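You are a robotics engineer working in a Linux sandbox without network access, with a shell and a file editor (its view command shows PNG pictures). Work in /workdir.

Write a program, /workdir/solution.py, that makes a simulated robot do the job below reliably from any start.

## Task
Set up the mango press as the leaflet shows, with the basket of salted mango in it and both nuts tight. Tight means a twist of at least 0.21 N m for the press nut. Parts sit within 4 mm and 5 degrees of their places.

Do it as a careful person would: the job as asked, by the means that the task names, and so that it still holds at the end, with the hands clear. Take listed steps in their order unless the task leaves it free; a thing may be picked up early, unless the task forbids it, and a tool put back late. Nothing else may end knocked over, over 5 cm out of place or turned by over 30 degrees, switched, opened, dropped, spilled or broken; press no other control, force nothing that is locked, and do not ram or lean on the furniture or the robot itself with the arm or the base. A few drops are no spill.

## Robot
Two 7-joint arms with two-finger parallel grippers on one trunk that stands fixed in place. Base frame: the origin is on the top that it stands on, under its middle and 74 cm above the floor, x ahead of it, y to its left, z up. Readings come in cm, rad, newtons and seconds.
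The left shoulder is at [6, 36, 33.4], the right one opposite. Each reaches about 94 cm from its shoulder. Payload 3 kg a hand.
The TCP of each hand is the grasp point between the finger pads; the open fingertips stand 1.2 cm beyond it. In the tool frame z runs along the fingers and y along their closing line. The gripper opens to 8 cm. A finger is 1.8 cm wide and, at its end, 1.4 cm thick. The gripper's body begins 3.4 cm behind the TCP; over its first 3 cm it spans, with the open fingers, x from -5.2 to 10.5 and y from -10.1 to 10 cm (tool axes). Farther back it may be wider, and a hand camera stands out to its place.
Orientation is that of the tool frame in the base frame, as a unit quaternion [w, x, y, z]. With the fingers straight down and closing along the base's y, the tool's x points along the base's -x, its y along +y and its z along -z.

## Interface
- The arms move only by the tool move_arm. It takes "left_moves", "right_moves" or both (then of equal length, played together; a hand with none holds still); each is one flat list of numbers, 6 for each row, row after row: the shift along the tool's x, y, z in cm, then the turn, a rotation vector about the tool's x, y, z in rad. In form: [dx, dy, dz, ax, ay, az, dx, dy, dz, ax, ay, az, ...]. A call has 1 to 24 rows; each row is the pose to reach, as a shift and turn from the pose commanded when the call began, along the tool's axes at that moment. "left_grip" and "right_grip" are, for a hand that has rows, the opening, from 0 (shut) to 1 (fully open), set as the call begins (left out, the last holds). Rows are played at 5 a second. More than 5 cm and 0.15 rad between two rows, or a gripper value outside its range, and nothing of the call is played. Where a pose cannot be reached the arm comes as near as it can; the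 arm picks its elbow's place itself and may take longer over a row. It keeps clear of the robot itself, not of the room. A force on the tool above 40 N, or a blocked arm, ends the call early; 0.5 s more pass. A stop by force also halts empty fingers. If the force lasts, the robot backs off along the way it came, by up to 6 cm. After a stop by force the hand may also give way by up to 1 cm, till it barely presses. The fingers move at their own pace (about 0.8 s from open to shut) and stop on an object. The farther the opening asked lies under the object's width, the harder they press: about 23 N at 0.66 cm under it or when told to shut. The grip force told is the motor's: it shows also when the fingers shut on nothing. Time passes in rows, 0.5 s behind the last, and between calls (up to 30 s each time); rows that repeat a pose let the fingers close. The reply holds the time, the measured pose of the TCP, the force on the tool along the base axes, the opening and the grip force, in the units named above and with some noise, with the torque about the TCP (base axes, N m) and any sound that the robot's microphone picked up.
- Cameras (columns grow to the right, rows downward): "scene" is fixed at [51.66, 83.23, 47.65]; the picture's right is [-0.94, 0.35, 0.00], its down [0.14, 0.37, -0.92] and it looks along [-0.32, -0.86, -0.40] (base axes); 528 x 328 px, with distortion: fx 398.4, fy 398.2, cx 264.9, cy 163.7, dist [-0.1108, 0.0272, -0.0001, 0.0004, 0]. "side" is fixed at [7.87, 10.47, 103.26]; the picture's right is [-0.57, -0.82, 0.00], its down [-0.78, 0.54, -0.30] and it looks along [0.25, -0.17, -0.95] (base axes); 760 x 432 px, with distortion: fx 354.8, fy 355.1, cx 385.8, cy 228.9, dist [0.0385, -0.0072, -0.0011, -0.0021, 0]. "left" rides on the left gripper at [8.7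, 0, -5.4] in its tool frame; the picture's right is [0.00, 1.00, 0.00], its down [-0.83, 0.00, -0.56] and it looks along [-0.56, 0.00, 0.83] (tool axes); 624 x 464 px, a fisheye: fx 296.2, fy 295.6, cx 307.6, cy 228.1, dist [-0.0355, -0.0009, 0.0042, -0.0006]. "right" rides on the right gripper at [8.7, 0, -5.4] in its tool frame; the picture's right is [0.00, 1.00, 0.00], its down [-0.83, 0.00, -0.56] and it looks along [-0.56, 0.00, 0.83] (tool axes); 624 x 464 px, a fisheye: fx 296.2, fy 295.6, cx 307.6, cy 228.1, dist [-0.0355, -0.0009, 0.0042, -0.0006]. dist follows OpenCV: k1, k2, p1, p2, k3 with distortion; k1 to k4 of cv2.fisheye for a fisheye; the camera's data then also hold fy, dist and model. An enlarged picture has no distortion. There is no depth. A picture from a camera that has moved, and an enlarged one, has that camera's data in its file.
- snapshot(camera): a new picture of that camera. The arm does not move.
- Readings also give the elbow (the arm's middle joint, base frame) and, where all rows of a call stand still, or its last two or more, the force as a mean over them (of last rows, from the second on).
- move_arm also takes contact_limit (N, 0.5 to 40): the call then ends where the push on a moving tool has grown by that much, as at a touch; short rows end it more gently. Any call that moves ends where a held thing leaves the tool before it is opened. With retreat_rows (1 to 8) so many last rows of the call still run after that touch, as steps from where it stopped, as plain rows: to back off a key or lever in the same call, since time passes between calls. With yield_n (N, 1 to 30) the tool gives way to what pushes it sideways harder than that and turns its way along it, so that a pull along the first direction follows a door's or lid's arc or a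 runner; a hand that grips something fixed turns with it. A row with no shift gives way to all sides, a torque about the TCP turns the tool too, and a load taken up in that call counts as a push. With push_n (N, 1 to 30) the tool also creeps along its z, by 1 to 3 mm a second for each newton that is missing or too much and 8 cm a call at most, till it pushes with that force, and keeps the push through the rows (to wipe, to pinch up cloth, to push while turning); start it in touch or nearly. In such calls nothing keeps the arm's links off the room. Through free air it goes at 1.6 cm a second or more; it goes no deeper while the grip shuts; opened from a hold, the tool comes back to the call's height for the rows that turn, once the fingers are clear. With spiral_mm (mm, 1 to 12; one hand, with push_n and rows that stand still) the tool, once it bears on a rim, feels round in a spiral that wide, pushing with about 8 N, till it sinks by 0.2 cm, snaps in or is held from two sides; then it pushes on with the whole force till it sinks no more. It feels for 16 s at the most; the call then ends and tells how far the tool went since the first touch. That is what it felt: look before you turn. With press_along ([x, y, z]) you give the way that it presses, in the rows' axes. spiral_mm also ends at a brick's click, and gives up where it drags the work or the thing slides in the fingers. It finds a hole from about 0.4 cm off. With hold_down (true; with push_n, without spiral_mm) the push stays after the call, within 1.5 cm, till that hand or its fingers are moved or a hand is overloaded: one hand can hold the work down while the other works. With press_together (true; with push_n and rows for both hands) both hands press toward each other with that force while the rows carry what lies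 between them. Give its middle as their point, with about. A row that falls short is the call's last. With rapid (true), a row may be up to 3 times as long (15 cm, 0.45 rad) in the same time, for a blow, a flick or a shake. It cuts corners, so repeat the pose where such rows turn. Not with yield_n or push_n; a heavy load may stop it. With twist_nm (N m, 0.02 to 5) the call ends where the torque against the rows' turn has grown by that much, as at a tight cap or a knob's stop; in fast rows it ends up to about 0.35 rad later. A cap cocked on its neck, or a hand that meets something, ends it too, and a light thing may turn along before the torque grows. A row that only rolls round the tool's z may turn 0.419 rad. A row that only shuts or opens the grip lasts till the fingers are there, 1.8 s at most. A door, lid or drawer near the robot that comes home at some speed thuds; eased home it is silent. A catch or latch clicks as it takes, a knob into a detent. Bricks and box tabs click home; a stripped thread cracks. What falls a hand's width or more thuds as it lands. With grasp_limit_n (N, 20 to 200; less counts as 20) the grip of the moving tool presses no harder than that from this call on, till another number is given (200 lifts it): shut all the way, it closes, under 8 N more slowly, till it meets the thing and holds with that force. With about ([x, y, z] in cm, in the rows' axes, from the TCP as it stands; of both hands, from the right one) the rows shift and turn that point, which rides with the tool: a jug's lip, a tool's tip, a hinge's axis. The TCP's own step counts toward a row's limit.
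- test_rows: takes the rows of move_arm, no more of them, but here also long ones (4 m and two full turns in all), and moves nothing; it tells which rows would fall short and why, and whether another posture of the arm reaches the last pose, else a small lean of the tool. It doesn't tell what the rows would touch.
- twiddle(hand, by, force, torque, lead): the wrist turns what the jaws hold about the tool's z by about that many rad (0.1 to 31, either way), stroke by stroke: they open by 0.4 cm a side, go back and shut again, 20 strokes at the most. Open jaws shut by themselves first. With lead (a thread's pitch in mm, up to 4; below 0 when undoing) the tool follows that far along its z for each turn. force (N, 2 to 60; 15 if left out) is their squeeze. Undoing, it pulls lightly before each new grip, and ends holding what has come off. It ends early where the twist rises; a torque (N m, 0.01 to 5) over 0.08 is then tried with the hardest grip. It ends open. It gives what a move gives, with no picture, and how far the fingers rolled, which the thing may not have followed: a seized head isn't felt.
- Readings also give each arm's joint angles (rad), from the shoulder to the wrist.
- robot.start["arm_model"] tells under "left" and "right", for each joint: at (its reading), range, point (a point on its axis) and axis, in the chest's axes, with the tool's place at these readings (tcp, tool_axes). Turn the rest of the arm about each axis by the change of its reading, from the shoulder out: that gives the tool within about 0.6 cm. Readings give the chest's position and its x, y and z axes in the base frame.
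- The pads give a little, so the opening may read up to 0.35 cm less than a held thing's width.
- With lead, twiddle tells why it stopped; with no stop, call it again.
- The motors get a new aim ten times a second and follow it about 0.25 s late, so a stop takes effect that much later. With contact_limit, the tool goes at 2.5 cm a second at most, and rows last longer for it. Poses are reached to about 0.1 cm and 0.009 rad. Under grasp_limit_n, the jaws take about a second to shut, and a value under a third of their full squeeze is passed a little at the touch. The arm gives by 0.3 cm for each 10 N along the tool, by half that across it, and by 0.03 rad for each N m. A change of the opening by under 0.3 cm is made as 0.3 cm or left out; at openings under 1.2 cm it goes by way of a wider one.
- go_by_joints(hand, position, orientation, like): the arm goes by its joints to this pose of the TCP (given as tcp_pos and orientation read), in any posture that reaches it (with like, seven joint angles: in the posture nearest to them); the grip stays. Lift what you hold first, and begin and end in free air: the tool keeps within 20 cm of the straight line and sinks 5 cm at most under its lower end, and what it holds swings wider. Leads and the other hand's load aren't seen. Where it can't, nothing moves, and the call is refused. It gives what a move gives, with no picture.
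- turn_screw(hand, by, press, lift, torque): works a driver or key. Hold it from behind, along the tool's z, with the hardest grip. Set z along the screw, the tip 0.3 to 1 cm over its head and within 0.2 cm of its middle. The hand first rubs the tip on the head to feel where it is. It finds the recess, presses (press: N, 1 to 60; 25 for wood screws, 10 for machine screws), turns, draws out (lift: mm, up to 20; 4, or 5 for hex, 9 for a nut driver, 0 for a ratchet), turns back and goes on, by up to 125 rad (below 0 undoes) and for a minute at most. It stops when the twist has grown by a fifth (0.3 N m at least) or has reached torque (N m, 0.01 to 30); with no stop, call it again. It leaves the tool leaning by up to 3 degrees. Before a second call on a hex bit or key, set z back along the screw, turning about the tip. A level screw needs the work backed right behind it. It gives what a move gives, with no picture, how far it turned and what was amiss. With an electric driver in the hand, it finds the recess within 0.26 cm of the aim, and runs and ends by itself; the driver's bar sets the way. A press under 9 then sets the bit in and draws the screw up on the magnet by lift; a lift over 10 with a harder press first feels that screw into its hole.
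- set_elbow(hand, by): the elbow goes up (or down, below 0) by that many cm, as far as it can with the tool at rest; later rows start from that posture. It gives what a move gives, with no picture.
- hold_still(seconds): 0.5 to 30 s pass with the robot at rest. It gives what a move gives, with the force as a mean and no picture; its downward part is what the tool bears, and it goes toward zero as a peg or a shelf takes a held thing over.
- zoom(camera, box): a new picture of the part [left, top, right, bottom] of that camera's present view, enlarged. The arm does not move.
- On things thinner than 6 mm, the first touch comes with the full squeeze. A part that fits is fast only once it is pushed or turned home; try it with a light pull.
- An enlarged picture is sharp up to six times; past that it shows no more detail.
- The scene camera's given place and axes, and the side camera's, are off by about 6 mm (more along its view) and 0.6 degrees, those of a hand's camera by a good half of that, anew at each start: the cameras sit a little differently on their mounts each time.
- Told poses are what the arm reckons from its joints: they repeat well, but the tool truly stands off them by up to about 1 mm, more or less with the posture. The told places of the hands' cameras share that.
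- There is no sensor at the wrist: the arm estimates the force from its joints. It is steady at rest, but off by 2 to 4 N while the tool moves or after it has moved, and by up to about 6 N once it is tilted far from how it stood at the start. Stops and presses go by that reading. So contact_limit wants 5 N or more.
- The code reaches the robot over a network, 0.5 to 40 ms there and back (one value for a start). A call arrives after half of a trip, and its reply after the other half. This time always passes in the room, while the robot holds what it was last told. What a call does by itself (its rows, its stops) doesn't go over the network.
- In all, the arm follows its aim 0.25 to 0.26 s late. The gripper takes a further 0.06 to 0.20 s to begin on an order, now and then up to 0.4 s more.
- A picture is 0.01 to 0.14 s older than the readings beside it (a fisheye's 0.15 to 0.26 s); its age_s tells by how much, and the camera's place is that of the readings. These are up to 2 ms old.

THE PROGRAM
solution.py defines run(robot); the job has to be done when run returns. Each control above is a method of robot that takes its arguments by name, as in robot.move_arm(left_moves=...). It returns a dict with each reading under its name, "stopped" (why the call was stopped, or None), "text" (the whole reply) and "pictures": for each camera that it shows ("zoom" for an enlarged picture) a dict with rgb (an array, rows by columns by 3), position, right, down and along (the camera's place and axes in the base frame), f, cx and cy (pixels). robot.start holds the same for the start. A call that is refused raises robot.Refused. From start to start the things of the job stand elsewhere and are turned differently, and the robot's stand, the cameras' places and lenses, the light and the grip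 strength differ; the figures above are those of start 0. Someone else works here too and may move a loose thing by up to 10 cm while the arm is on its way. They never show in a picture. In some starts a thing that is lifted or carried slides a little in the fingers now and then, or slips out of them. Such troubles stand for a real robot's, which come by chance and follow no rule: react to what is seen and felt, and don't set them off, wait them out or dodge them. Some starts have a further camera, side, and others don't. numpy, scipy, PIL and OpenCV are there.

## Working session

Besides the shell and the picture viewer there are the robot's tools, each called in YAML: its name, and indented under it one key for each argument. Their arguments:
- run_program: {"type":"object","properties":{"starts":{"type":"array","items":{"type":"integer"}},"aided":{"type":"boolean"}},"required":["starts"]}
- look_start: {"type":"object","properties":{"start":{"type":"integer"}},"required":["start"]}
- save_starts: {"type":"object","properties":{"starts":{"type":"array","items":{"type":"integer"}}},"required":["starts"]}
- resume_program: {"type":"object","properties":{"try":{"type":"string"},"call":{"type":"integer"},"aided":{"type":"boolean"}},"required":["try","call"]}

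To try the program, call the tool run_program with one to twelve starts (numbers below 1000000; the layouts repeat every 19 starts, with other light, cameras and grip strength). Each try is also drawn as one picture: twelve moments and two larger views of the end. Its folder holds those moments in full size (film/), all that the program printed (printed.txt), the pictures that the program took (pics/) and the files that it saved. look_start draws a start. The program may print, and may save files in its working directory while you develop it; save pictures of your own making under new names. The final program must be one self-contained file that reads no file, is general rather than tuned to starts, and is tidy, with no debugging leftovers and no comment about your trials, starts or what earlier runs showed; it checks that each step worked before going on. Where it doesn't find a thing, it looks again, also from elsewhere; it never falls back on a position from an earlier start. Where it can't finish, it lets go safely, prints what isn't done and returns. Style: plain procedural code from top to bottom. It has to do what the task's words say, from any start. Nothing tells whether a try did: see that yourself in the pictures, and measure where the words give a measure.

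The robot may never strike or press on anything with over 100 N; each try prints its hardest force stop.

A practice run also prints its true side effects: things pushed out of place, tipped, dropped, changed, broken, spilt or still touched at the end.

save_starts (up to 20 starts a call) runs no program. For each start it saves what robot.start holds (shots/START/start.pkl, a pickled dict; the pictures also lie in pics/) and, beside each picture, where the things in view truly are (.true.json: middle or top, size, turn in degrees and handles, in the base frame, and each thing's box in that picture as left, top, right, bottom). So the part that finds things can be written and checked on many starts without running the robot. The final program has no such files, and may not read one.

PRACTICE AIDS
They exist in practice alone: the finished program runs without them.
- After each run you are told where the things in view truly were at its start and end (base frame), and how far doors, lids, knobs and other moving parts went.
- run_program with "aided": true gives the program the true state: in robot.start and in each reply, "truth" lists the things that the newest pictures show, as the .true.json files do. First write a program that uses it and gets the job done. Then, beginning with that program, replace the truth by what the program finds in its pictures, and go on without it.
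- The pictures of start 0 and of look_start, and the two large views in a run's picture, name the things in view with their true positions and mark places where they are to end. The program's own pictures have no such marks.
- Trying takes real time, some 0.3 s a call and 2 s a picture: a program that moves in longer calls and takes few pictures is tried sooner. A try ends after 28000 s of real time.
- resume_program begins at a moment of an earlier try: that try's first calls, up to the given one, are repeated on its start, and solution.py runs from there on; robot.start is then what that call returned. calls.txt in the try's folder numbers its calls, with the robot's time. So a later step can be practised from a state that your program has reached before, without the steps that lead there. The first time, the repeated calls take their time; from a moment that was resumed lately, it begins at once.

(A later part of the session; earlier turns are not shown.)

```bash
cd /workdir; cat src/c_vision.py
```

```text
# ---------------------------------------------------------------- seeing

SURE = 0.35


def look(job, hand):
    call(job, "hold_still", seconds=0.5)
    picture = call(job, "snapshot", camera=hand)["pictures"][hand]
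    return make_view(picture, job.mount[hand], tool(job, hand), opening(job, hand))


def make_view(picture, mount, tool_pose, width):
    told = np.eye(4)
    told[:3] = np.column_stack([picture[key] for key in ("right", "down", "along", "position")])
    image = cv2.GaussianBlur(picture["rgb"].astype(np.float32), (0, 0), 0.6)
    slope = [cv2.Sobel(image, -1, *axis) / 8 for axis in ((1, 0), (0, 1))]
    busy = np.sqrt((slope[0] ** 2 + slope[1] ** 2).mean(-1)) / (image.mean(-1) + 25)
    hand = [(0, 0, (2.6, 10.2), -12.0, -3.4)]
    for sign in (-1, 1):
        hand += [(0, sign * (width / 2 + 0.7), (0.9, 0.7), -0.7, 1.2),
                 (0, sign * (width / 2 + 1.7), (1.1, 1.2), -3.4, -0.6)]
    return Record(lens=picture, image=image, busy=busy, eye=told @ mount, tool=tool_pose, hand=hand)


def project(view, points):
    x, y, z = np.moveaxis(apply(inverse(view.eye), points), -1, 0)
    lens, off_axis = view.lens, np.hypot(x, y) + 1e-9
    angle = np.arctan2(off_axis, z)
    scale = angle * np.polyval([*lens["dist"][::-1], 1], np.minimum(angle, 1.3) ** 2) / off_axis
    return np.stack([lens["cx"] + lens["f"] * x * scale, lens["cy"] + lens["fy"] * y * scale], -1)


def sample(image, pixels):
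    pixels = pixels.astype(np.float32)
    return cv2.remap(image, pixels[..., 0], pixels[..., 1], cv2.INTER_LINEAR, borderMode=cv2.BORDER_REPLICATE)


def behind(points, eye, tiers, pose, margin):
    """Which of the points this shape hides from the eye."""
    start = apply(inverse(pose), points)
    ray = apply(inverse(pose), eye[:3, 3]) - start + 1e-9
    hidden = np.zeros(start.shape[:-1], bool)
    for x, y, size, bottom, top in tiers:
        half = np.r_[np.broadcast_to(size, 2), (top - bottom) / 2] + margin
        offset = start - [x, y, (top + bottom) / 2]
        crossings = (-offset - half * np.sign(ray)) / ray, (-offset + half * np.sign(ray)) / ray
        first, last = np.maximum(crossings[0].max(-1), 0), np.minimum(crossings[1].min(-1), 1)
        hit = first < last
        if np.isscalar(size):
            nearest = -(offset * ray)[..., :2].sum(-1) / (ray[..., :2] ** 2).sum(-1)
            closest = offset + np.clip(nearest, first, last)[..., None] * ray
            hit &= np.linalg.norm(closest[..., :2], axis=-1) < half[0]
        hidden |= hit
    return hidden


def in_sight(view, points, screens):
    """Which of the points the picture shows; screens are the things that may hide them."""
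    pixels, lens = project(view, points), view.lens
    height, width = view.image.shape[:2]
    shown = ((pixels > 4) & (pixels < [width - 5, height - 5])).all(-1)
    shown &= np.linalg.norm(pixels - [width / 2, height / 2], axis=-1) < 0.485 * width
    shown &= ~behind(points, view.eye, view.hand, view.tool, 0.1)
    for name, pose in screens:
        shown &= ~behind(points, view.eye, SHAPES[name], pose, 0.15)
    return shown


def edges(view, name, pose):
    """Points on the edges that this part turns to the camera, and their directions."""
    camera = apply(inverse(pose), view.eye[:3, 3])
    spacing = np.clip(np.linalg.norm(camera) / 60, 0.15, 0.6)
    points, directions = [], []
    rings = list(MARKS.get(name, []))
    for x, y, size, bottom, top in SHAPES[name]:
        rings += [(x, y, size, bottom), (x, y, size, top)]
        across = camera[:2] - [x, y]
        if np.isscalar(size) and np.linalg.norm(across) > 1.2 * size:
            heights = np.arange(bottom + spacing, top - spacing / 2, spacing)
            for sign in (-1, 1):
                angle = np.arctan2(across[1], across[0]) + sign * np.arccos(size / np.linalg.norm(across))
                points += [(x + size * np.cos(angle), y + size * np.sin(angle), z) for z in heights]
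                directions += [(0, 0, 1)] * len(heights)
    for x, y, size, z in rings:
        ring, normals = outline(size, spacing)
        points += list(ring + [x, y, z])
        directions += list(np.cross([0, 0, 1], normals))
    points, directions = np.array(points), np.array(directions)
    shown = ~behind(apply(pose, points), view.eye, SHAPES[name], pose, -0.02)
    return points[shown], directions[shown]


def edge_marks(view, name, pose_at, guess, screens, reach):
    """Looks across each edge of the model for edges in the picture.

    Gives their offsets in pixels, their strengths, and how the offsets change with the
    numbers that set the pose.
    """
    pose = pose_at(guess)
    points, directions = edges(view, name, pose)
    shown = in_sight(view, apply(pose, points), screens)
    points, directions = points[shown], directions[shown]
    if not shown.any():
        return np.zeros((0, 5)), np.zeros((0, 5)), np.zeros((0, len(guess)))
    pixels = project(view, apply(pose, points))
    along = project(view, apply(pose, points + 0.01 * directions)) - pixels
    along /= np.linalg.norm(along, axis=1, keepdims=True) + 1e-9
    across = along[:, ::-1] * [1, -1]
    slopes = np.stack([((project(view, apply(pose_at(guess + step), points)) - pixels) * across).sum(1)
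                       for step in 1e-4 * np.eye(len(guess))], -1) / 1e-4
    offsets = np.arange(-reach - 7, reach + 7.1, 0.5)
    lines = pixels[:, None] + offsets[:, None] * across[:, None]
    colours = np.mean([sample(view.image, lines + step * along[:, None]) for step in (-1.2, 0, 1.2)], 0)
    change = np.sqrt(((colours[:, 2:] - colours[:, :-2]) ** 2).mean(-1))
    contrast = change / (colours[:, 1:-1].mean(-1) + 25)
    # A true outline is plain on one side at least, which the granite's specks are not.
    busy = cv2.blur(sample(view.busy, lines[:, 1:-1]), (7, 1))
    clutter = np.minimum(busy[:, 3:-23], busy[:, 23:-3])
    before, here, after = change[:, 12:-14], change[:, 13:-13], change[:, 14:-12]
    contrast = contrast[:, 13:-13] * ((here > before) & (here >= after))
    strengths = contrast ** 2 / (contrast ** 2 + 0.02 ** 2 + (2 * clutter) ** 2)
    places = offsets[14:-14] + 0.25 * (after - before) / np.maximum(2 * here - before - after, 1e-6)
    best = np.argsort(-strengths, axis=1)[:, :5]
    return np.take_along_axis(places, best, 1), np.take_along_axis(strengths, best, 1), slopes


def agreement(places, strengths, expected, blur):
    return strengths * np.exp(-0.5 * ((places - expected[..., None]) / blur) ** 2)


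def fit(sights, spread, reach=8, search=True):
    """The numbers, each about 0 within its spread, that lay the models on the pictures.

    A sight is (view, name, pose as a function of the numbers, screens). Also gives the
    share of the edges that was found and how many points were in sight.
    """
    spread = np.asarray(spread, float)
    guess = np.zeros(len(spread))
    for reach, blurs in ((reach, np.geomspace(2.5 if search else reach / 2, 1, 8)), (4, (1.0, 0.8, 0.7, 0.7))):
        marks = [edge_marks(view, name, pose_at, guess, screens, reach) for view, name, pose_at, screens in sights]
        places, strengths, slopes = (np.concatenate(column) for column in zip(*marks))
        if len(places) < 12:
            return guess, 0.0, len(places)
        steps = np.zeros((1, len(spread)))
        if search:
            steps = np.random.default_rng(0).normal(size=(600, len(spread))) * spread
            steps[0] = 0
            merit = agreement(places, strengths, steps @ slopes.T, 1.5).max(-1).mean(-1)
            steps, search = steps[np.argsort(-merit)[:12]], False
        for blur in blurs:
            weights = agreement(places, strengths, steps @ slopes.T, blur) ** 2
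            normal = np.einsum("sn,ni,nj->sij", weights.max(-1), slopes, slopes) + np.diag(spread ** -2)
            targets = (weights * places).sum(-1) / (weights.sum(-1) + 1e-12)
            pull = (weights.max(-1) * targets) @ slopes - guess / spread ** 2
            steps = np.linalg.solve(normal, pull[..., None])[..., 0]
        support = agreement(places, strengths, steps @ slopes.T, 0.8).max(-1).mean(-1)
        best = np.argmax(support - 0.002 * (((guess + steps) / spread) ** 2).sum(-1))
        guess = guess + steps[best]
    return guess, support[best], len(places)


def refine(view, name, pose, screens, spread, reach=8):
    """The part's pose, free by that spread in each of its six ways, and the fit's support."""
    spread = np.maximum(spread, 1e-5)
    change, support, _ = fit([(view, name, lambda change: pose @ nudge(change), screens)], spread, reach)
    return pose @ nudge(change), support


def tinted(view, pixels, name):
    """Which of the pixels have the look of this thing's top face."""
    red, green, blue = np.moveaxis(np.log(sample(view.image, pixels) + 8), -1, 0)
    hue, saturation = np.arctan2(green - blue, red - green) / DEG, np.hypot(green - blue, red - green)
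    (h0, h1), (s0, s1) = TINTS[name]
    fits = (h0 <= hue) & (hue <= h1) & (s0 <= saturation) & (saturation <= s1)
    if name == "bed":
        fits &= sample(cv2.medianBlur(view.busy, 5), pixels) > 0.02
    return fits


def top_face(name):
    _, _, size, _, top = SHAPES[name][0]
    return np.vstack([outline(share * np.asarray(size)[()], 0.2)[0] for share in (0.55, 0.85)]) + [0, 0, top]


def scan(view, name, foot, yaws, area, screens, count):
    """The likeliest poses of a thing that stands at this height, by its top face seen from above.

    The area is (x from, x to, y from, y to).
    """
    _, _, size, _, top = SHAPES[name][0]
    cell = 0.2 if np.min(size) < 6 else 0.5
    xs, ys = np.arange(*area[:2], cell), np.arange(*area[2:], cell)
    grid = np.stack(np.broadcast_arrays(xs[:, None], ys, foot + top), -1)
    shown = in_sight(view, grid, screens).astype(np.float32)
    pixels = project(view, grid)
    image = sample(cv2.GaussianBlur(view.image, (0, 0), 4 * cell), pixels)
    dx, dy = (cv2.Sobel(image, -1, *axis) / 8 for axis in ((0, 1), (1, 0)))
    power = (dx ** 2 + dy ** 2).mean(-1) + (0.025 * (image.mean(-1) + 25)) ** 2
    layers = [(dx ** 2 - dy ** 2).mean(-1) / power, (2 * dx * dy).mean(-1) / power, 1, tinted(view, pixels, name)]
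    layers = [(layer * shown).astype(np.float32) for layer in layers]
    rings = [(0, 0, size)] + [mark[:3] for mark in MARKS.get(name, []) if abs(mark[3] - top) < 0.1]
    half = int(np.linalg.norm(size) / cell) + 2
    best, best_yaw = np.zeros(shown.shape), np.zeros(shown.shape)
    for yaw in yaws:
        kernels = np.zeros((5, 2 * half + 1, 2 * half + 1), np.float32)
        for x, y, ring in rings:
            points, normals = outline(ring, cell / 2)
            nx, ny, _ = apply(frame(yaw=yaw), normals).T
            cells = tuple(np.rint(apply(frame(yaw=yaw), points + [x, y, 0])[:, :2].T / cell + half).astype(int))
            for kernel, weight in zip(kernels, (nx ** 2 - ny ** 2, 2 * nx * ny, 1)):
                np.add.at(kernel, cells, weight / np.sqrt(len(points)))
        face = apply(frame(yaw=yaw), top_face(name))
        np.add.at(kernels[3], tuple(np.rint(face[:, :2].T / cell + half).astype(int)), 1 / len(face))
        kernels[:3] /= kernels[2].sum()
        a, b, seen, tint = (cv2.filter2D(layer, -1, kernel, borderType=cv2.BORDER_CONSTANT)
                            for layer, kernel in zip(layers, kernels))
        score = (a + b) / np.maximum(seen, 0.7) * (0.3 + 0.7 * np.minimum(1, tint / np.maximum(seen, 0.5)))
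        best, best_yaw = np.maximum(best, score), np.where(score > best, yaw, best_yaw)
    peaks = np.argwhere((best == cv2.dilate(best, np.ones((9, 9)))) & (best > 0.1))
    peaks = sorted(map(tuple, peaks), key=lambda peak: -best[peak])[:count]
    return [(frame(xs[i], ys[j], foot, best_yaw[i, j]), best[i, j]) for i, j in peaks]


def merit(view, name, pose, screens, support):
    """How sure it is that the thing stands there: by its edges, its colour and its dark holes."""
    face = apply(pose, top_face(name))
    shown, pixels = in_sight(view, face, screens), project(view, face)[None]
    share = (tinted(view, pixels, name)[0] & shown).sum() / max(shown.sum(), 0.5 * len(face))
    sure = support * min(1, 0.2 + share * (2 if name == "basket" else 1))
    if name in ("bar", "nut"):
        holes = apply(pose, np.array([(x, y, z) for x, y, _, z in MARKS[name]]))
        red = view.image[..., 0]
        dark = sample(red, project(view, holes)[None]) < 0.8 * np.median(sample(red, pixels))
        sure *= 0.3 + 0.7 * dark.mean()
    return sure


def standing(job):
    """The press and all that is on it."""
    return [("bed", job.bed)] + [(name, job.bed @ pose) for name, pose in job.built]


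def tipped(view, name, pose, way):
    """A level part tipped up on its edge, with its top still where this view shows it."""
    _, _, size, _, top = SHAPES[name][0]
    guess = pose @ nudge(13 * DEG * np.array([0, 0, 0, np.cos(way), np.sin(way), 0]))
    guess[2, 3] += pose[2, 3] - apply(guess, outline(size, 0.5)[0])[:, 2].min()
    old, new = (apply(each, np.array([0, 0, top])) - view.eye[:3, 3] for each in (pose, guess))
    return frame(*(old * new[2] / old[2] - new)) @ guess


def locate(job, view, name, guess, screens, spread):
    """Lays the model of a loose part on the picture, near the guess. Gives its pose and merit.

    Where the guess leans, as a fallen part may on its neighbour, the tilt is fitted too.
    """
    size = SHAPES[name][0][2]
    x, y, _ = np.abs(apply(inverse(job.board), guess[:3, 3]))
    ground = BOARD_TOP if x < 12.5 and y < 33.5 else 0
    turn = 0 if np.isscalar(size) else spread / 12
    reach = round(np.clip(2.5 * spread * view.lens["f"] / np.linalg.norm(view.eye[:3, 3] - guess[:3, 3]), 5, 18))
    if tilt_of(guess) < 2 * DEG:
        level = frame(*guess[:2, 3], ground, yaw_of(guess))
        pose, support = refine(view, name, level, screens, [spread, spread, 0.03, 0, 0, turn], reach)
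        return pose, merit(view, name, pose, screens, support)
    pose, spreads = guess, np.array([spread, spread, 0.2, 0.07, 0.07, turn])
    for scale in (1, 0.4):
        pose, support = refine(view, name, pose, screens, scale * spreads, reach)
    rests = abs(apply(pose, outline(size, 0.5)[0])[:, 2].min() - ground) < 0.6
    return pose, rests * (merit(view, name, pose, screens, support) - 0.08)


def find(job, view, name, screens):
    """Searches the work area for a part. Gives poses and merits, the best first."""
    def judged(guess):
        pose, sure = locate(job, view, name, guess, screens, 0.35)
        ray = view.eye[:3, 3] - pose[:3, 3]
        return pose, sure * min(1, ray[2] / np.linalg.norm(ray) / 0.7) ** 2

    x, y = job.board[:2, 3]
    yaws = np.arange(0, 180, 4) * DEG if name == "bar" else [0]
    guesses = scan(view, name, BOARD_TOP, yaws, (x - 25, x + 19, y - 46, y + 46), screens, 6)
    found = sorted((judged(guess) for guess, _ in guesses), key=lambda hit: -hit[1])
    if found and found[0][1] < 0.5 and name != "nut":
        found += [judged(tipped(view, name, pose, way * DEG))
                  for pose, sure in found[:2] if sure > 0.12 for way in range(0, 360, 45)]
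    return sorted(found, key=lambda hit: -hit[1])


def calibrate(views, bed, board):
    """Finds how the camera sits on the hand from its views of the bed and the board.

    The numbers are six for the camera, three each for the bed and the board, and three
    for the arm's own error in each view.
    """
    def pose_at(index, base, first):
        def pose(t):
            eye, (x, y, yaw) = views[index].eye, t[first:first + 3]
            arm = frame(*t[12 + 3 * index:15 + 3 * index])
            return eye @ inverse(eye @ nudge(t[:6])) @ arm @ base @ frame(x, y, 0, yaw)
        return pose

    sights = [(view, "bed", pose_at(i, bed, 6), []) for i, view in enumerate(views)]
    sights += [(view, "board", pose_at(i, board, 9), [("bed", bed)]) for i, view in enumerate(views)]
    spread = [0.25, 0.25, 0.6] + [0.006] * 3 + [0.5, 0.5, 0.02] * 2 + [0.02] * 3 * len(views)
    t, support, _ = fit(sights, spread, 18, search=False)
    return nudge(t[:6]), bed @ frame(t[6], t[7], 0, t[8]), board @ frame(t[9], t[10], 0, t[11]), support


def find_base(views, name):
    """Finds the board or the bare bed in these views, or gives None."""
    foot, step = (0, 2) if name == "board" else (BOARD_TOP, 5)
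    best, most = None, SURE
    for view in views:
        for guess, _ in scan(view, name, foot, np.arange(-20, 21, step) * DEG, (0, 65, -60, 60), [], 3):
            fits = [refine(each, name, guess, [], [0.7, 0.7, 0.03, 0, 0, 0.03], 14) for each in views]
            sure = np.mean([merit(each, name, pose, [], support) for each, (pose, support) in zip(views, fits)])
            if sure > most:
                best, most = at_height(fits[0][0], foot), sure
    return best


def fit_press(job, view, guess, screens, spread):
    """Lays the model of the press as built so far on the picture. Gives the bed's pose and the support."""
    base = at_height(guess, BOARD_TOP)
    pieces = [("bed", np.eye(4))] + job.built
    sights = [(view, name, lambda t, piece=piece: base @ frame(*t) @ piece,
               screens + [(kind, base @ pose) for kind, pose in pieces if pose is not piece])
              for name, piece in pieces]
    t, support, _ = fit(sights, [spread, spread, 0.06, spread / 20], 8 if spread < 0.3 else 18)
    return base @ frame(*t), support


def track_press(job, view, screens):
    """Notes where the press stands now. Tells whether it could be made out."""
    bed, support = fit_press(job, view, job.bed, screens, 0.15)
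    if support < 0.45:
        x, y = job.bed[:2, 3]
        yaws = yaw_of(job.bed) + np.arange(-30, 31, 5) * DEG
        for guess, _ in scan(view, "bed", BOARD_TOP, yaws, (x - 15, x + 15, y - 20, y + 20), screens, 3):
            rough, _ = fit_press(job, view, guess, screens, 0.7)
            elsewhere, better = fit_press(job, view, rough, screens, 0.15)
            if better > max(support + 0.03, 0.42):
                bed, support = elsewhere, better
    if support > SURE:
        job.bed = bed
    return support > SURE


def see_held(view, name, hold):
    """How the part lies in the fingers, and the fit's support."""
    def held(t):
        return nudge(t) @ hold

    spread = [0.15, 0.08, 0.3, 0.004] + ([0.02, 0.03] if name == "bar" else [0.008, 1e-5])
    t, support, _ = fit([(view, name, lambda t: view.tool @ held(t), [])], spread, 18)
    return held(t), support


def is_upturned(view, hold):
    """Whether the held nut shows the boss on its underside."""
    return see_held(view, "upturned nut", hold)[1] > see_held(view, "nut", hold)[1] - 0.03


def shows_seated(job, view, name, seat):
    """Whether the picture shows the part on its seat on the press."""
    if not track_press(job, view, [(name, job.bed @ seat)]):
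        return False
    pose, support = refine(view, name, job.bed @ seat, standing(job), [0.1, 0.1, 0.3, 0.02, 0.02, 0.01], 14)
    error = inverse(job.bed @ seat) @ pose
    return support > 0.42 and apart(error, np.eye(4)) < 0.4 and error[2, 3] < 0.45 and tilt_of(error) < 5 * DEG
```

```bash
cd /workdir; cat src/z_dev.py; cat rep.sh
```

```text
# ==== DEV HOOKS
import pickle, time
NAMES={'brine dish':'dish','mango basket':'basket','pressing plate':'plate','pressure block':'block','press bar':'bar','press nut':'nut','press bed':'bed'}
LOG=[]; STATE=Record(job=None,truth=None,worst=0)
def say(*a):
    with open('log.txt','a') as f: print(f"[{STATE.job.readings['time_s']:.0f} p{len(LOG)}]",*a,file=f)
def r2(a): return np.round(a,2).tolist()
_call=call
def call(job,control,**a):
    STATE.job=job
    before=job.readings.get(a.get('hand','')+'_elbow')
    r=_call(job,control,**a)
    if r.get('truth'): STATE.truth=r['truth']
    if 'right_elbow' in r and job.board is not None:
        gap=r['right_elbow'][1]-job.board[1,3]+52
        if gap<4: say('ELBOW gap',round(gap,1),r['right_elbow'],r['right_tcp_pos'])
    if control=='test_rows' and 'fall short' in r['text']: say('  no:',r['text'][:110].replace('\n',' '))
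    if control=='twiddle': say('twiddle',a,r.get('fingers rolled'),r.get('strokes'),r['stopped'],r[a['hand']+'_tcp_pos'],r[a['hand']+'_wrist_force'],r[a['hand']+'_wrist_torque'])
    elif r['stopped']: say('  stop',control,r['stopped'][:110],r.get(job.hand+'_tcp_pos'),r.get(job.hand+'_wrist_force'))
    if a.get(job.hand+'_grip')==0: say('  grip',r[job.hand+'_gripper_force'],r[job.hand+'_opening'])
    if 'spiral_mm' in a or control in('go_by_joints','set_elbow'): say(control,a if 'spiral_mm' in a else (a['hand'],before,r[a['hand']+'_elbow'],r2(r[a['hand']+'_joint angles'])),r['text'][-300:].replace('\n',' ') if 'spiral_mm' in a else '')
    for line in r['text'].split('\n'):
        if line.lower().startswith(('sound','heard')): say('SOUND',line)
    return r
_look=look
def look(job,hand):
    STATE.truth=None; v=_look(job,hand); T=[]
    for t in STATE.truth or []:
        if t['name'] in NAMES:
            n=NAMES[t['name']]; c=t['centre']
            T.append((n,frame(c[0],c[1],c[2]-t['size'][2]/2 if n!='bed' else 0.8,(t['yaw']+(90 if n=='bed' else 0))*DEG),t['tilt']))
    import sys
    LOG.append(dict(tag=sys._getframe(1).f_code.co_name,hand=hand,pic={k:x for k,x in v.lens.items() if k!='rgb'},tool=v.tool,opening=opening(job,hand),T=T,bed=job.bed,board=job.board,built=list(job.built),loose=list(job.loose),mount=job.mount[hand],time=job.readings['time_s'],plan=job.carried and dict(vars(job.carried))))
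    pickle.dump(LOG,open('log.pkl','wb')); v.T=T
    return v
def off(view,name,pose):
    c=[(p,t) for n,p,t in view.T if n==name]
    if not c: return ''
    p,t=min(c,key=lambda a:np.linalg.norm(a[0][:3,3]-pose[:3,3])); return f"err {r2((pose-p)[:3,3])} tilt {t} yaw {yaw_of(p)/DEG:.0f}"
def hook(name,show):
    f=globals()[name]
    def g(*a,**k):
        r=f(*a,**k); show(r,*a,**k); return r
    globals()[name]=g
hook('calibrate',lambda r,*a:say('calib',r2(r[0][:3,3]),r2(r[1][:2,3]),r2(r[2][:2,3]),round(r[3],2)))
hook('take_stock',lambda r,job,views:say('stock',r,[(n,r2(p[:3,3])) for n,p in job.loose]))
hook('plan_carry',lambda c,job,name,place,seat:say('PLAN',name,c.hand,r2(c.grasp[:3,3]),round(yaw_of(c.grasp@FLIP)/DEG),'->',round(yaw_of(c.seat)/DEG),'lean',round(tilt_of(c.grasp)/DEG),'cost',round(c.cost,1),'room',round(clearance(c.hand,c.grasp,free_width(name),obstacles(job,place)),1)))
hook('locate',lambda r,job,view,name,guess,screens,spread:spread==0.25 and say('  locate',name,r2(r[0][:3,3]),round(r[1],2),off(view,name,r[0])))
hook('see_held',lambda r,view,name,hold:say('  held',name,r2(r[0][:3,3]),r2(turn_of(r[0]@inverse(hold))/DEG),'foot',r2((view.tool@r[0])[2,3]),round(r[1],2),'open',LOG[-1]['opening'],off(view,name,view.tool@r[0])))
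hook('fit_press',lambda r,job,view,guess,screens,spread:say('  press',r2(r[0][:3,3]),round(yaw_of(r[0])/DEG,1),round(r[1],2),off(view,'bed',r[0])))
hook('refine',lambda r,view,name,pose,screens,spread,reach=8:spread[3]==0.02 and say('  seated',name,r2((inverse(pose)@r[0])[:3,3]),round(tilt_of(r[0])/DEG,1),round(r[1],2),off(view,name,r[0])))
_let_go=let_go
def let_go(job):
    import sys; say('LET GO',sys.exc_info()[1]); _let_go(job)

import os
if os.path.exists('/workdir/chaos.py'): exec(open('/workdir/chaos.py').read())


def after(name):
    f=globals()[name]
    def g(job,hand,grip):
        r=f(job,hand,grip)
        if STATE.truth is not None and (r or name=='snug_up'):
            v=look(job,hand); say('  after', 'seated nut',off(v,'nut',grip),'bed',[(r2(p[:2,3]),round(yaw_of(p)/DEG)) for n,p,t in v.T if n=='bed'])
        return r
    globals()[name]=g
after('run_down'); after('snug_up')
#!/bin/bash
for d in runs/$1*; do python3 - $d <<'P'
import sys,re
t=open(sys.argv[1]+'/log.txt').read(); out=[]; tw=''; y0=None; g=None; fresh=True
for l in t.split('\n'):
    if ' grip ' in l and not g: g=l.split()[3]
    if 'PLAN nut' in l: fresh=True
    if '] twiddle' in l:
        m=re.search(r"'torque': (\S+)\} (\S+) (\d+) (.*?) \[(.*?)\]",l); tw+=('F' if float(m[1])>.35 else '')+f"{float(m[2]):.0f}"+('R' if 'twist' in m[4] else '' if m[4]=='None' else '?'+m[4][:30])+' '
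    if 'seated nut' in l:
        m=re.search(r'yaw (-?\d+)',l)
        if m and fresh: y0=int(m[1]); fresh=False; tw+='| '
        elif m: tw+=f"<{(y0-int(m[1])+180)%360-180}> "
    if re.search('SOUND|ELBOW|CHAOS',l) or ('  stop' in l and 'changed by as much' not in l): out.append(re.sub(r'stopped in row \d+|; the commanded.*?(?=\[)|\(the readings.*?(?=\[)',' ',l)[:150])
print(sys.argv[1][5:],'grip',g,tw); [print('   ',o) for o in out]
P
done
```

```bash
cd /workdir; python3 - <<'P'
import cv2,numpy as np
ims=[cv2.imread(f'runs/034_start69/pics/{n}.png') for n in ('557_right','560_left','582_right')]
cv2.imwrite('m.png',np.hstack(ims))
P
cat runs/034_start69/pics/557_right.json | head -c 600
```

```text
{"position": [33.67, -5.62, 40.01], "right": [0.709, 0.0029, 0.7052], "down": [0.5835, -0.5643, -0.5842], "along": [0.3962, 0.8256, -0.4017], "f": 296.2, "cx": 307.6, "cy": 228.1, "fy": 295.6, "dist": [-0.0355, -0.0009, 0.0042, -0.0006], "model": "fisheye", "age_s": 0.192}
```

View /workdir/m.png

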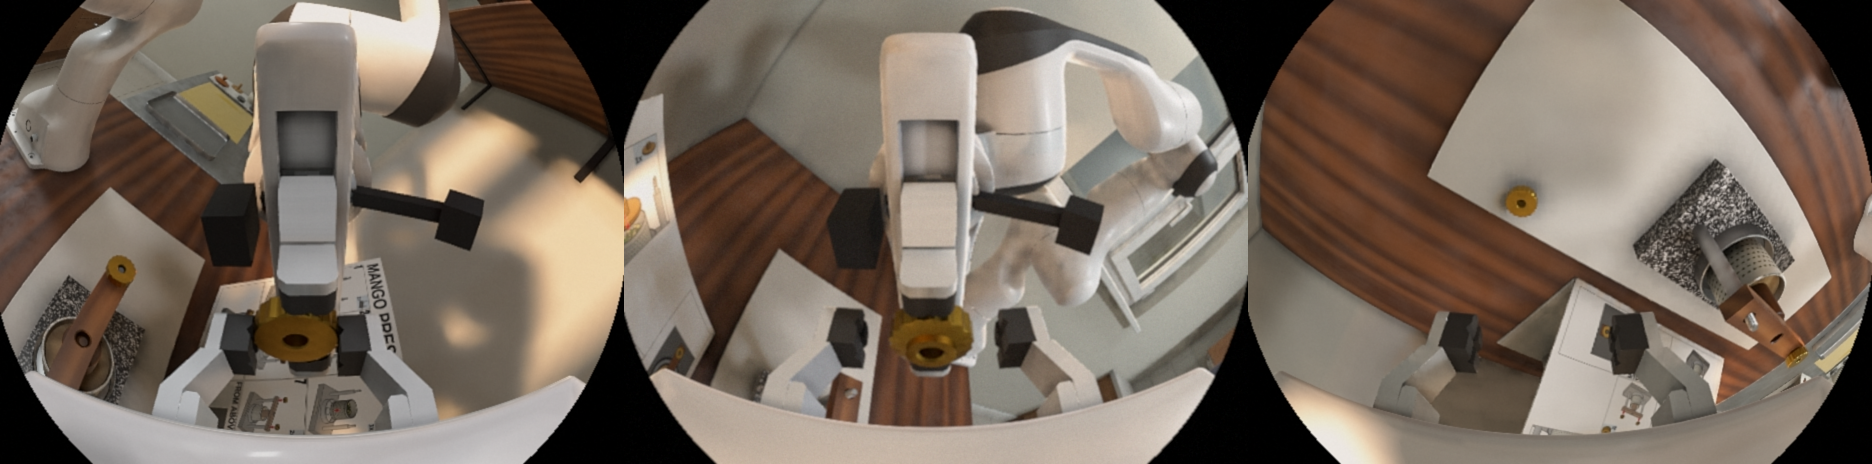

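```bash
cd /workdir; ./rep.sh 032; ./rep.sh 028 | grep grip; ./rep.sh 027 | grep grip; ./rep.sh 026 | grep grip
```

```text
032_start37 grip 20.9 | 18 18 7R <10> <15> <15> | 18 18 10 0R <15> <18> <18> 
032_start41 grip 20.1 | 18 18 16 11 9 14 <13> 16 6 1R <14> <15> <15> | 18 18 11 15 4 15 <28> 7 12 6 8 8 9 <31> 6R <31> <31> <31> 
032_start57 grip 39.4 | 18 18 3R <9> <16> <16> | 18 18 9R <57> <62> <62> 
032_start59 grip 30.5 | 18 18 5R <13> <20> <20> | 18 18 11R <12> <16> <16> 
    [356 p42]   stop move_arm   (left hand): it sank and bears again, or is held from two sides [33.02, -1.71, 15.16] [-1.5, 0.5, 1.1]
032_start60 grip 20.9 | 18 18 6R <14> <18> <18> | 18 18 8R <12> <18> <18> 
032_start62 grip 44.1 | 18 18 4R <13> <17> <17> | 18 18 3R <13> <17> <17> 
    [333 p40]   stop move_arm   (left hand): it sank and bears again, or is held from two sides [32.96, 3.11, 15.15] [0.2, -1.0, -1.6]
032_start69 grip 28.7 18 18 15 13R | <0> <0> <0> <0> <0> <0> <0> <0> <0> <0> <0> <0> <0> <0> <0> <0> <0> <0> <0> <0> <0> <0> <0> <0> <0> <0> <0> <0> <0> <0> <0> <0> 
    [374 p42]   stop move_arm   (left hand): the held thing left the tool [23.94, -10.73, 15.84] [0.5, -2.4, -0.8]
    [374 p42] SOUND heard: thud
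    [1024 p83] ELBOW gap 1.0 [1.7, -47.7, 63.6] [43.62, -26.61, 33.65]
    [1024 p83]   stop move_arm   (right hand): the arm was blocked (forearm on something outside) [43.62, -26.61, 33.65] [-0.8, 1.4, -0.7]
    [1026 p83] ELBOW gap 1.0 [1.7, -47.7, 63.6] [43.61, -26.61, 33.64]
    [1163 p104] ELBOW gap 0.7 [2.39, -47.98, 63.59] [42.5, -23.95, 33.04]
    [1163 p104]   stop move_arm   (right hand): the arm was blocked (forearm on something outside) [42.5, -23.95, 33.04] [-0.4, 0.3, 2.1]
    [1164 p104] ELBOW gap 0.7 [2.39, -47.98, 63.59] [42.5, -23.94, 33.05]
    [1182 p107] ELBOW gap 0.8 [2.5, -47.9, 63.58] [42.75, -24.24, 33.23]
    [1182 p107]   stop move_arm   (right hand): the arm was blocked (forearm on something outside) [42.75, -24.24, 33.23] [0.2, -0.4, -0.4]
    [1183 p107] ELBOW gap 0.8 [2.5, -47.9, 63.58] [42.74, -24.24, 33.22]
    [1199 p110] ELBOW gap -0.3 [3.1, -49.01, 63.19] [42.74, -24.3, 33.08]
    [1199 p110]   stop move_arm   (right hand): the arm was blocked (forearm on something outside) [42.74, -24.3, 33.08] [-1.4, 1.2, -0.3]
    [1200 p110] ELBOW gap -0.2 [3.0, -48.91, 63.21] [42.72, -24.25, 33.09]
    [1218 p113] ELBOW gap 0.8 [2.31, -47.9, 63.59] [42.49, -23.84, 33.02]
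    [1218 p113]   stop move_arm   (right hand): the arm was blocked (forearm on something outside) [42.49, -23.84, 33.02] [-0.7, 1.1, -0.4]
    [1219 p113] ELBOW gap 0.8 [2.31, -47.9, 63.59] [42.5, -23.84, 33.03]
    [1236 p116] ELBOW gap 0.9 [2.41, -47.8, 63.6] [42.72, -24.24, 33.05]
    [1236 p116]   stop move_arm   (right hand): the arm was blocked (forearm on something outside) [42.72, -24.24, 33.05] [-0.9, 0.3, -0.2]
    [1238 p116] ELBOW gap 0.8 [2.4, -47.91, 63.59] [42.72, -24.24, 33.05]
    [1255 p119] ELBOW gap 0.7 [2.31, -47.99, 63.59] [42.33, -23.65, 32.95]
    [1255 p119]   stop move_arm   (right hand): the arm was blocked (forearm on something outside) [42.33, -23.65, 32.95] [-0.8, 0.7, 0.8]
032_start73 grip 24.3 | 18 18 4R <11> <16> <16> | 18 18 14 4R <11> <14> <14> 
028_start37 grip 21.1 | 16 <176> 
028_start41 grip 20.4 | 18 <-76> 18 <-154> 8R <8> F3?it turns too hard, or the stro <8> <8> | 18 <-80> 18 <-158> 5R <6> F5?it turns too hard, or the stro <6> <6> 
028_start45 grip 33.3 | 18 <-78> 18 <-152> 3R <12> F6 <12> <12> | 18 <-74> 18 <-152> 4R <15> F6 <16> <16> 
028_start57 grip 40.1 | 18 <-76> 18 <-153> 12 <10> 
028_start58 grip 45.2 | 18 <-76> 18 <-149> 5R <13> F6 <14> <14> | 18 <-76> 18 <-155> 14R <12> F6 <13> <13> 
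028_start59 grip 31.0 | 18 <-74> 18 <-152> 12 <10> 13 <12> 13 <13> 10R <13> 
028_start66 grip 20.5 | 18 <-86> 18 <-165> 4R <13> F5R <14> <14> | 18 <-85> 18 <-165> 14 <14> 4R <14> F6 <15> <15> 
028_start74 grip 26.3 | 18 <-84> 18 <-163> 12 <12> 3R <10> F6 <14> <14> | 18 <-80> 18 <-169> 5R <8> F6 <11> <11> 
027_start42 grip 26.1 | 18 18 4R 18 7R <12> | 18 18 12 15 12 14 15 <15> 15 7R 7R <16> 
027_start44 grip 36.3 | 18 18 4R 1R <12> | 18 18 4R 2R <15> 
027_start45 grip 32.6 | 18 18 6R 4R <9> | 18 18 3R 13 2R <17> 
027_start46 grip 26.8 | 18 18 7R 4R <11> | 18 18 4R 15 15R <12> 
027_start48 grip 23.5 | 18 18 4R 1R <11> | 18 18 3R 5R <12> 
027_start49 grip 44.2 | 18 18 9R 9R <12> | 18 18 16 6R 11 10R <12> 
027_start51 grip 37.8 | 18 18 11R 9R <16> | 18 18 11 3R 8R <27> 
027_start53 grip 29.7 | 18 18 7R 6R <12> | 18 18 5R 4R <14> 
026_start33 grip 36.0 | 18 18 3R 4R <16> | 18 18 4R 15 6R <17> 
026_start34 grip 39.9 | 18 18 3R 7 7R <58> 
026_start36 grip 44.8 | 18 18 3R 9 5 3R <14> | 18 18 3R 3R <12> 
026_start37 grip 20.8 | 18 18 4R 8R <13> | 18 18 7 0R 8 0R <12> 
026_start38 grip 34.2 | 18 18 2R 4R <9> | 18 14?the force on the tool passed i <-61> 7R 8R <14> 
026_start39 grip 22.1 | 18 18 6R 0R <13> | 18 18 6R 0R <14> 
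026_start40 grip 26.0 | 18 18 7R 3R <13> | 18 18 3R 4R <13> 
026_start41 grip 19.8 | 18 18 10 9R 8 10 13 <12> | 18 18 3R 13 15 10 7R <11> 
```

```bash
cd /workdir; grep -n "twiddle\|after\|PLAN nut" runs/032_start41/log.txt | cut -c1-230; sed -n 440,500p runs/032_start41/calls.txt | tr '\n' ';'; cat src/t_weak.py
```

```text
65:[314 p38] PLAN nut left [30.46, -25.68, 2.15] -95 -> -90 lean 0 cost 2.8 room 3.7
78:[427 p45] twiddle {'hand': 'left', 'by': 17.5, 'lead': 1.25, 'torque': 0.28} 17.506 7 None [32.93, 11.18, 16.99] [0.2, -0.4, 0.1] [0.07, -0.03, 0.14]
79:[497 p45] twiddle {'hand': 'left', 'by': 17.5, 'lead': 1.25, 'torque': 0.28} 17.506 7 None [32.95, 11.15, 16.99] [-0.3, -0.9, 0.1] [-0.04, -0.08, 0.11]
80:[575 p45] twiddle {'hand': 'left', 'by': 17.5, 'lead': 1.25, 'torque': 0.28} 15.533 8 None [32.95, 11.25, 17.17] [-0.8, 0.3, 0.3] [-0.08, -0.14, -0.01]
81:[649 p45] twiddle {'hand': 'left', 'by': 17.5, 'lead': 1.25, 'torque': 0.28} 11.17 8 None [32.96, 11.22, 17.14] [-0.2, -0.6, 0.3] [-0.08, -0.24, 0.08]
82:[718 p45] twiddle {'hand': 'left', 'by': 17.5, 'lead': 1.25, 'torque': 0.28} 9.058 7 None [33.0, 11.23, 17.24] [-0.2, -0.1, 0.2] [-0.2, -0.04, 0.2]
83:[796 p45] twiddle {'hand': 'left', 'by': 17.5, 'lead': 1.25, 'torque': 0.28} 14.329 7 None [33.09, 11.31, 17.22] [-0.7, 0.4, 0.5] [-0.21, 0.11, 0.18]
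88:[874 p47] twiddle {'hand': 'left', 'by': 17.5, 'lead': 1.25, 'torque': 0.28} 15.533 6 None [33.01, 11.44, 17.1] [-0.8, 1.2, 1.0] [-0.34, -0.14, 0.22]
89:[960 p47] twiddle {'hand': 'left', 'by': 17.5, 'lead': 1.25, 'torque': 0.28} 6.266 10 None [32.97, 11.4, 17.42] [0.5, 1.0, 0.1] [-0.36, -0.09, 0.08]
90:[982 p47] twiddle {'hand': 'left', 'by': 17.5, 'lead': 1.25, 'torque': 0.28} 1.204 2 the twist at the wrist rose to the torque asked for [32.93, 11.39, 17.29] [0.5, 0.2, 0.3] [-0.29, -0.09, 0.08]
91:[985 p48]   after seated nut err [-0.1, 0.13, 1.9] tilt 0 yaw -99 bed [([32.9, 3.6], 0)]
98:[1038 p49]   after seated nut err [-0.1, 0.03, 1.9] tilt 0 yaw -100 bed [([32.9, 3.7], 0)]
101:[1041 p50] PLAN nut left [22.3, -3.7, 2.15] -5 -> -90 lean 0 cost 5.2 room 1.7
114:[1158 p57] twiddle {'hand': 'left', 'by': 17.5, 'lead': 1.25, 'torque': 0.28} 17.506 7 None [32.79, -4.1, 16.89] [-0.2, 1.4, -0.3] [-0.27, 0.03, 0.1]
115:[1226 p57] twiddle {'hand': 'left', 'by': 17.5, 'lead': 1.25, 'torque': 0.28} 17.506 7 None [32.74, -4.11, 16.87] [0.3, 0.6, 1.0] [-0.35, -0.04, 0.13]
116:[1295 p57] twiddle {'hand': 'left', 'by': 17.5, 'lead': 1.25, 'torque': 0.28} 11.467 8 None [32.78, -4.23, 17.25] [0.4, 1.4, 0.3] [-0.49, 0.0, 0.07]
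117:[1367 p57] twiddle {'hand': 'left', 'by': 17.5, 'lead': 1.25, 'torque': 0.28} 14.957 7 None [32.57, -4.17, 17.17] [1.2, 1.1, -1.1] [-0.3, 0.11, 0.11]
118:[1437 p57] twiddle {'hand': 'left', 'by': 17.5, 'lead': 1.25, 'torque': 0.28} 4.067 9 None [32.64, -4.27, 17.29] [0.0, 0.7, 0.3] [-0.26, -0.08, 0.08]
119:[1510 p57] twiddle {'hand': 'left', 'by': 17.5, 'lead': 1.25, 'torque': 0.28} 14.835 8 None [32.56, -4.19, 17.4] [1.0, 0.6, 1.3] [-0.25, -0.01, 0.12]
125:[1587 p59] twiddle {'hand': 'left', 'by': 17.5, 'lead': 1.25, 'torque': 0.28} 7.33 8 None [32.45, -4.25, 17.12] [-0.2, 0.0, -0.1] [-0.12, -0.21, 0.07]
126:[1654 p59] twiddle {'hand': 'left', 'by': 17.5, 'lead': 1.25, 'torque': 0.28} 11.694 7 None [32.5, -4.3, 17.23] [1.3, -0.1, -0.3] [-0.12, 0.15, 0.13]
127:[1726 p59] twiddle {'hand': 'left', 'by': 17.5, 'lead': 1.25, 'torque': 0.28} 6.109 9 None [32.38, -4.39, 17.17] [3.1, 0.8, -1.4] [-0.4, 0.34, 0.19]
128:[1791 p59] twiddle {'hand': 'left', 'by': 17.5, 'lead': 1.25, 'torque': 0.28} 7.819 7 None [32.43, -4.4, 17.4] [1.3, 1.2, 0.0] [-0.32, 0.1, 0.05]
129:[1857 p59] twiddle {'hand': 'left', 'by': 17.5, 'lead': 1.25, 'torque': 0.28} 8.465 9 None [32.35, -4.44, 17.37] [0.5, 1.2, 0.5] [-0.44, 0.14, 0.08]
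130:[1931 p59] twiddle {'hand': 'left', 'by': 17.5, 'lead': 1.25, 'torque': 0.28} 9.32 8 None [32.32, -4.48, 17.42] [0.4, 1.2, -0.1] [-0.36, -0.03, -0.01]
136:[2001 p61] twiddle {'hand': 'left', 'by': 17.5, 'lead': 1.25, 'torque': 0.28} 6.161 7 the twist at the wrist rose to the torque asked for [32.27, -4.59, 17.25] [1.5, 2.0, 1.0] [-0.31, 0.14, 0.04]
137:[2004 p62]   after seated nut err [-0.06, 0.19, 1.9] tilt 0 yaw -46 bed [([32.6, 3.3], -3)]
144:[2059 p63]   after seated nut err [0.04, 0.19, 1.9] tilt 0 yaw -46 bed [([32.6, 3.3], -3)]
440 1084.5 s test_rows;441 1085.8 s move_arm;442 1086.9 s move_arm;443 1087.9 s hold_still;444 1087.9 s snapshot;445 1088.8 s move_arm;446 1089.5 s move_arm;447 1090.2 s move_arm;448 1092.8 s move_arm;449 1093.5 s move_arm;450 1094.2 s move_arm;451 1094.9 s move_arm;452 1157.6 s twiddle;453 1158.5 s move_arm;454 1160.0 s move_arm;455 1160.9 s move_arm;456 1161.6 s move_arm;457 1162.4 s move_arm;458 1163.1 s move_arm;459 1225.5 s twiddle;460 1226.8 s move_arm;461 1228.3 s move_arm;462 1229.3 s move_arm;463 1230.0 s move_arm;464 1230.7 s move_arm;465 1231.4 s move_arm;466 1295.0 s twiddle;467 1296.0 s move_arm;468 1297.5 s move_arm;469 1298.4 s move_arm;470 1299.1 s move_arm;471 1299.8 s move_arm;472 1300.5 s move_arm;473 1366.9 s twiddle;474 1367.8 s move_arm;475 1369.6 s move_arm;476 1370.6 s move_arm;477 1371.3 s move_arm;478 1372.0 s move_arm;479 1372.7 s move_arm;480 1436.7 s twiddle;481 1437.6 s move_arm;482 1439.1 s move_arm;483 1440.0 s move_arm;484 1440.8 s move_arm;485 1441.5 s move_arm;486 1442.2 s move_arm;487 1509.8 s twiddle;488 1510.7 s move_arm;489 1512.6 s move_arm;490 1513.9 s move_arm;491 1514.9 s hold_still;492 1514.9 s snapshot;493 1515.1 s test_rows;494 1516.4 s move_arm;495 1518.4 s go_by_joints;496 1519.3 s move_arm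;497 1520.0 s move_arm;498 1521.0 s hold_still;499 1521.0 s snapshot;500 1521.9 s move_arm;
def nut_yaw(job,hand):
    r=call(job,'snapshot',camera=hand); p=tool(job,hand)[:3,3]
    c=[t for t in r['truth'] if t['name']=='press nut']
    return min(c,key=lambda t:np.linalg.norm(np.array(t['centre'])-p))['yaw']
def roll(job,hand,rows,**k):
    return call(job,'move_arm',**{hand+'_moves':[float(v) for a in rows for v in (0,0,0,0,0,a)]},**k)
def run(robot):
    job=Record(robot=robot,readings=robot.start,hand='left',board=None,mount={h:np.eye(4) for h in HANDS})
    call(job,'hold_still',seconds=0.5)
    hand=job.hand=min(HANDS,key=lambda h:tool(job,h)[2,3])
    def ang(): return (Y0-nut_yaw(job,hand)+180)%360-180
    print(hand,ang(),tool(job,hand)[:3,3])
    unwind(job,hand); here=tool(job,hand); here=pointing_down(*XY,17.0,yaw_of(here@FLIP))
    def grip(z=17.0,yaw=0):
        set_jaws(job,hand,4.5); unwind(job,hand); g=at_height(here,z)@frame(yaw=yaw); move(job,hand,g); settle(job,hand,g); set_jaws(job,hand,0)
    def loosen():
        for k in range(10):
            if ang()<-3: return
            grip(16.75,0.1*k); roll(job,hand,[-0.4,-0.8])
    for label,z,step,n in PLAN:
        loosen(); out=[ang()]
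        for rep in range(4):
            grip(z,-0.6+0.17*rep); r=roll(job,hand,np.arange(1,n+1)*step,**({'rapid':True} if step>0.42 else {})); out.append((ang(),r[hand+'_wrist_torque'][2],r['stopped']) if r['stopped'] else ang())
        print(label,z,step,n,out)
    set_jaws(job,hand,4.5)
```

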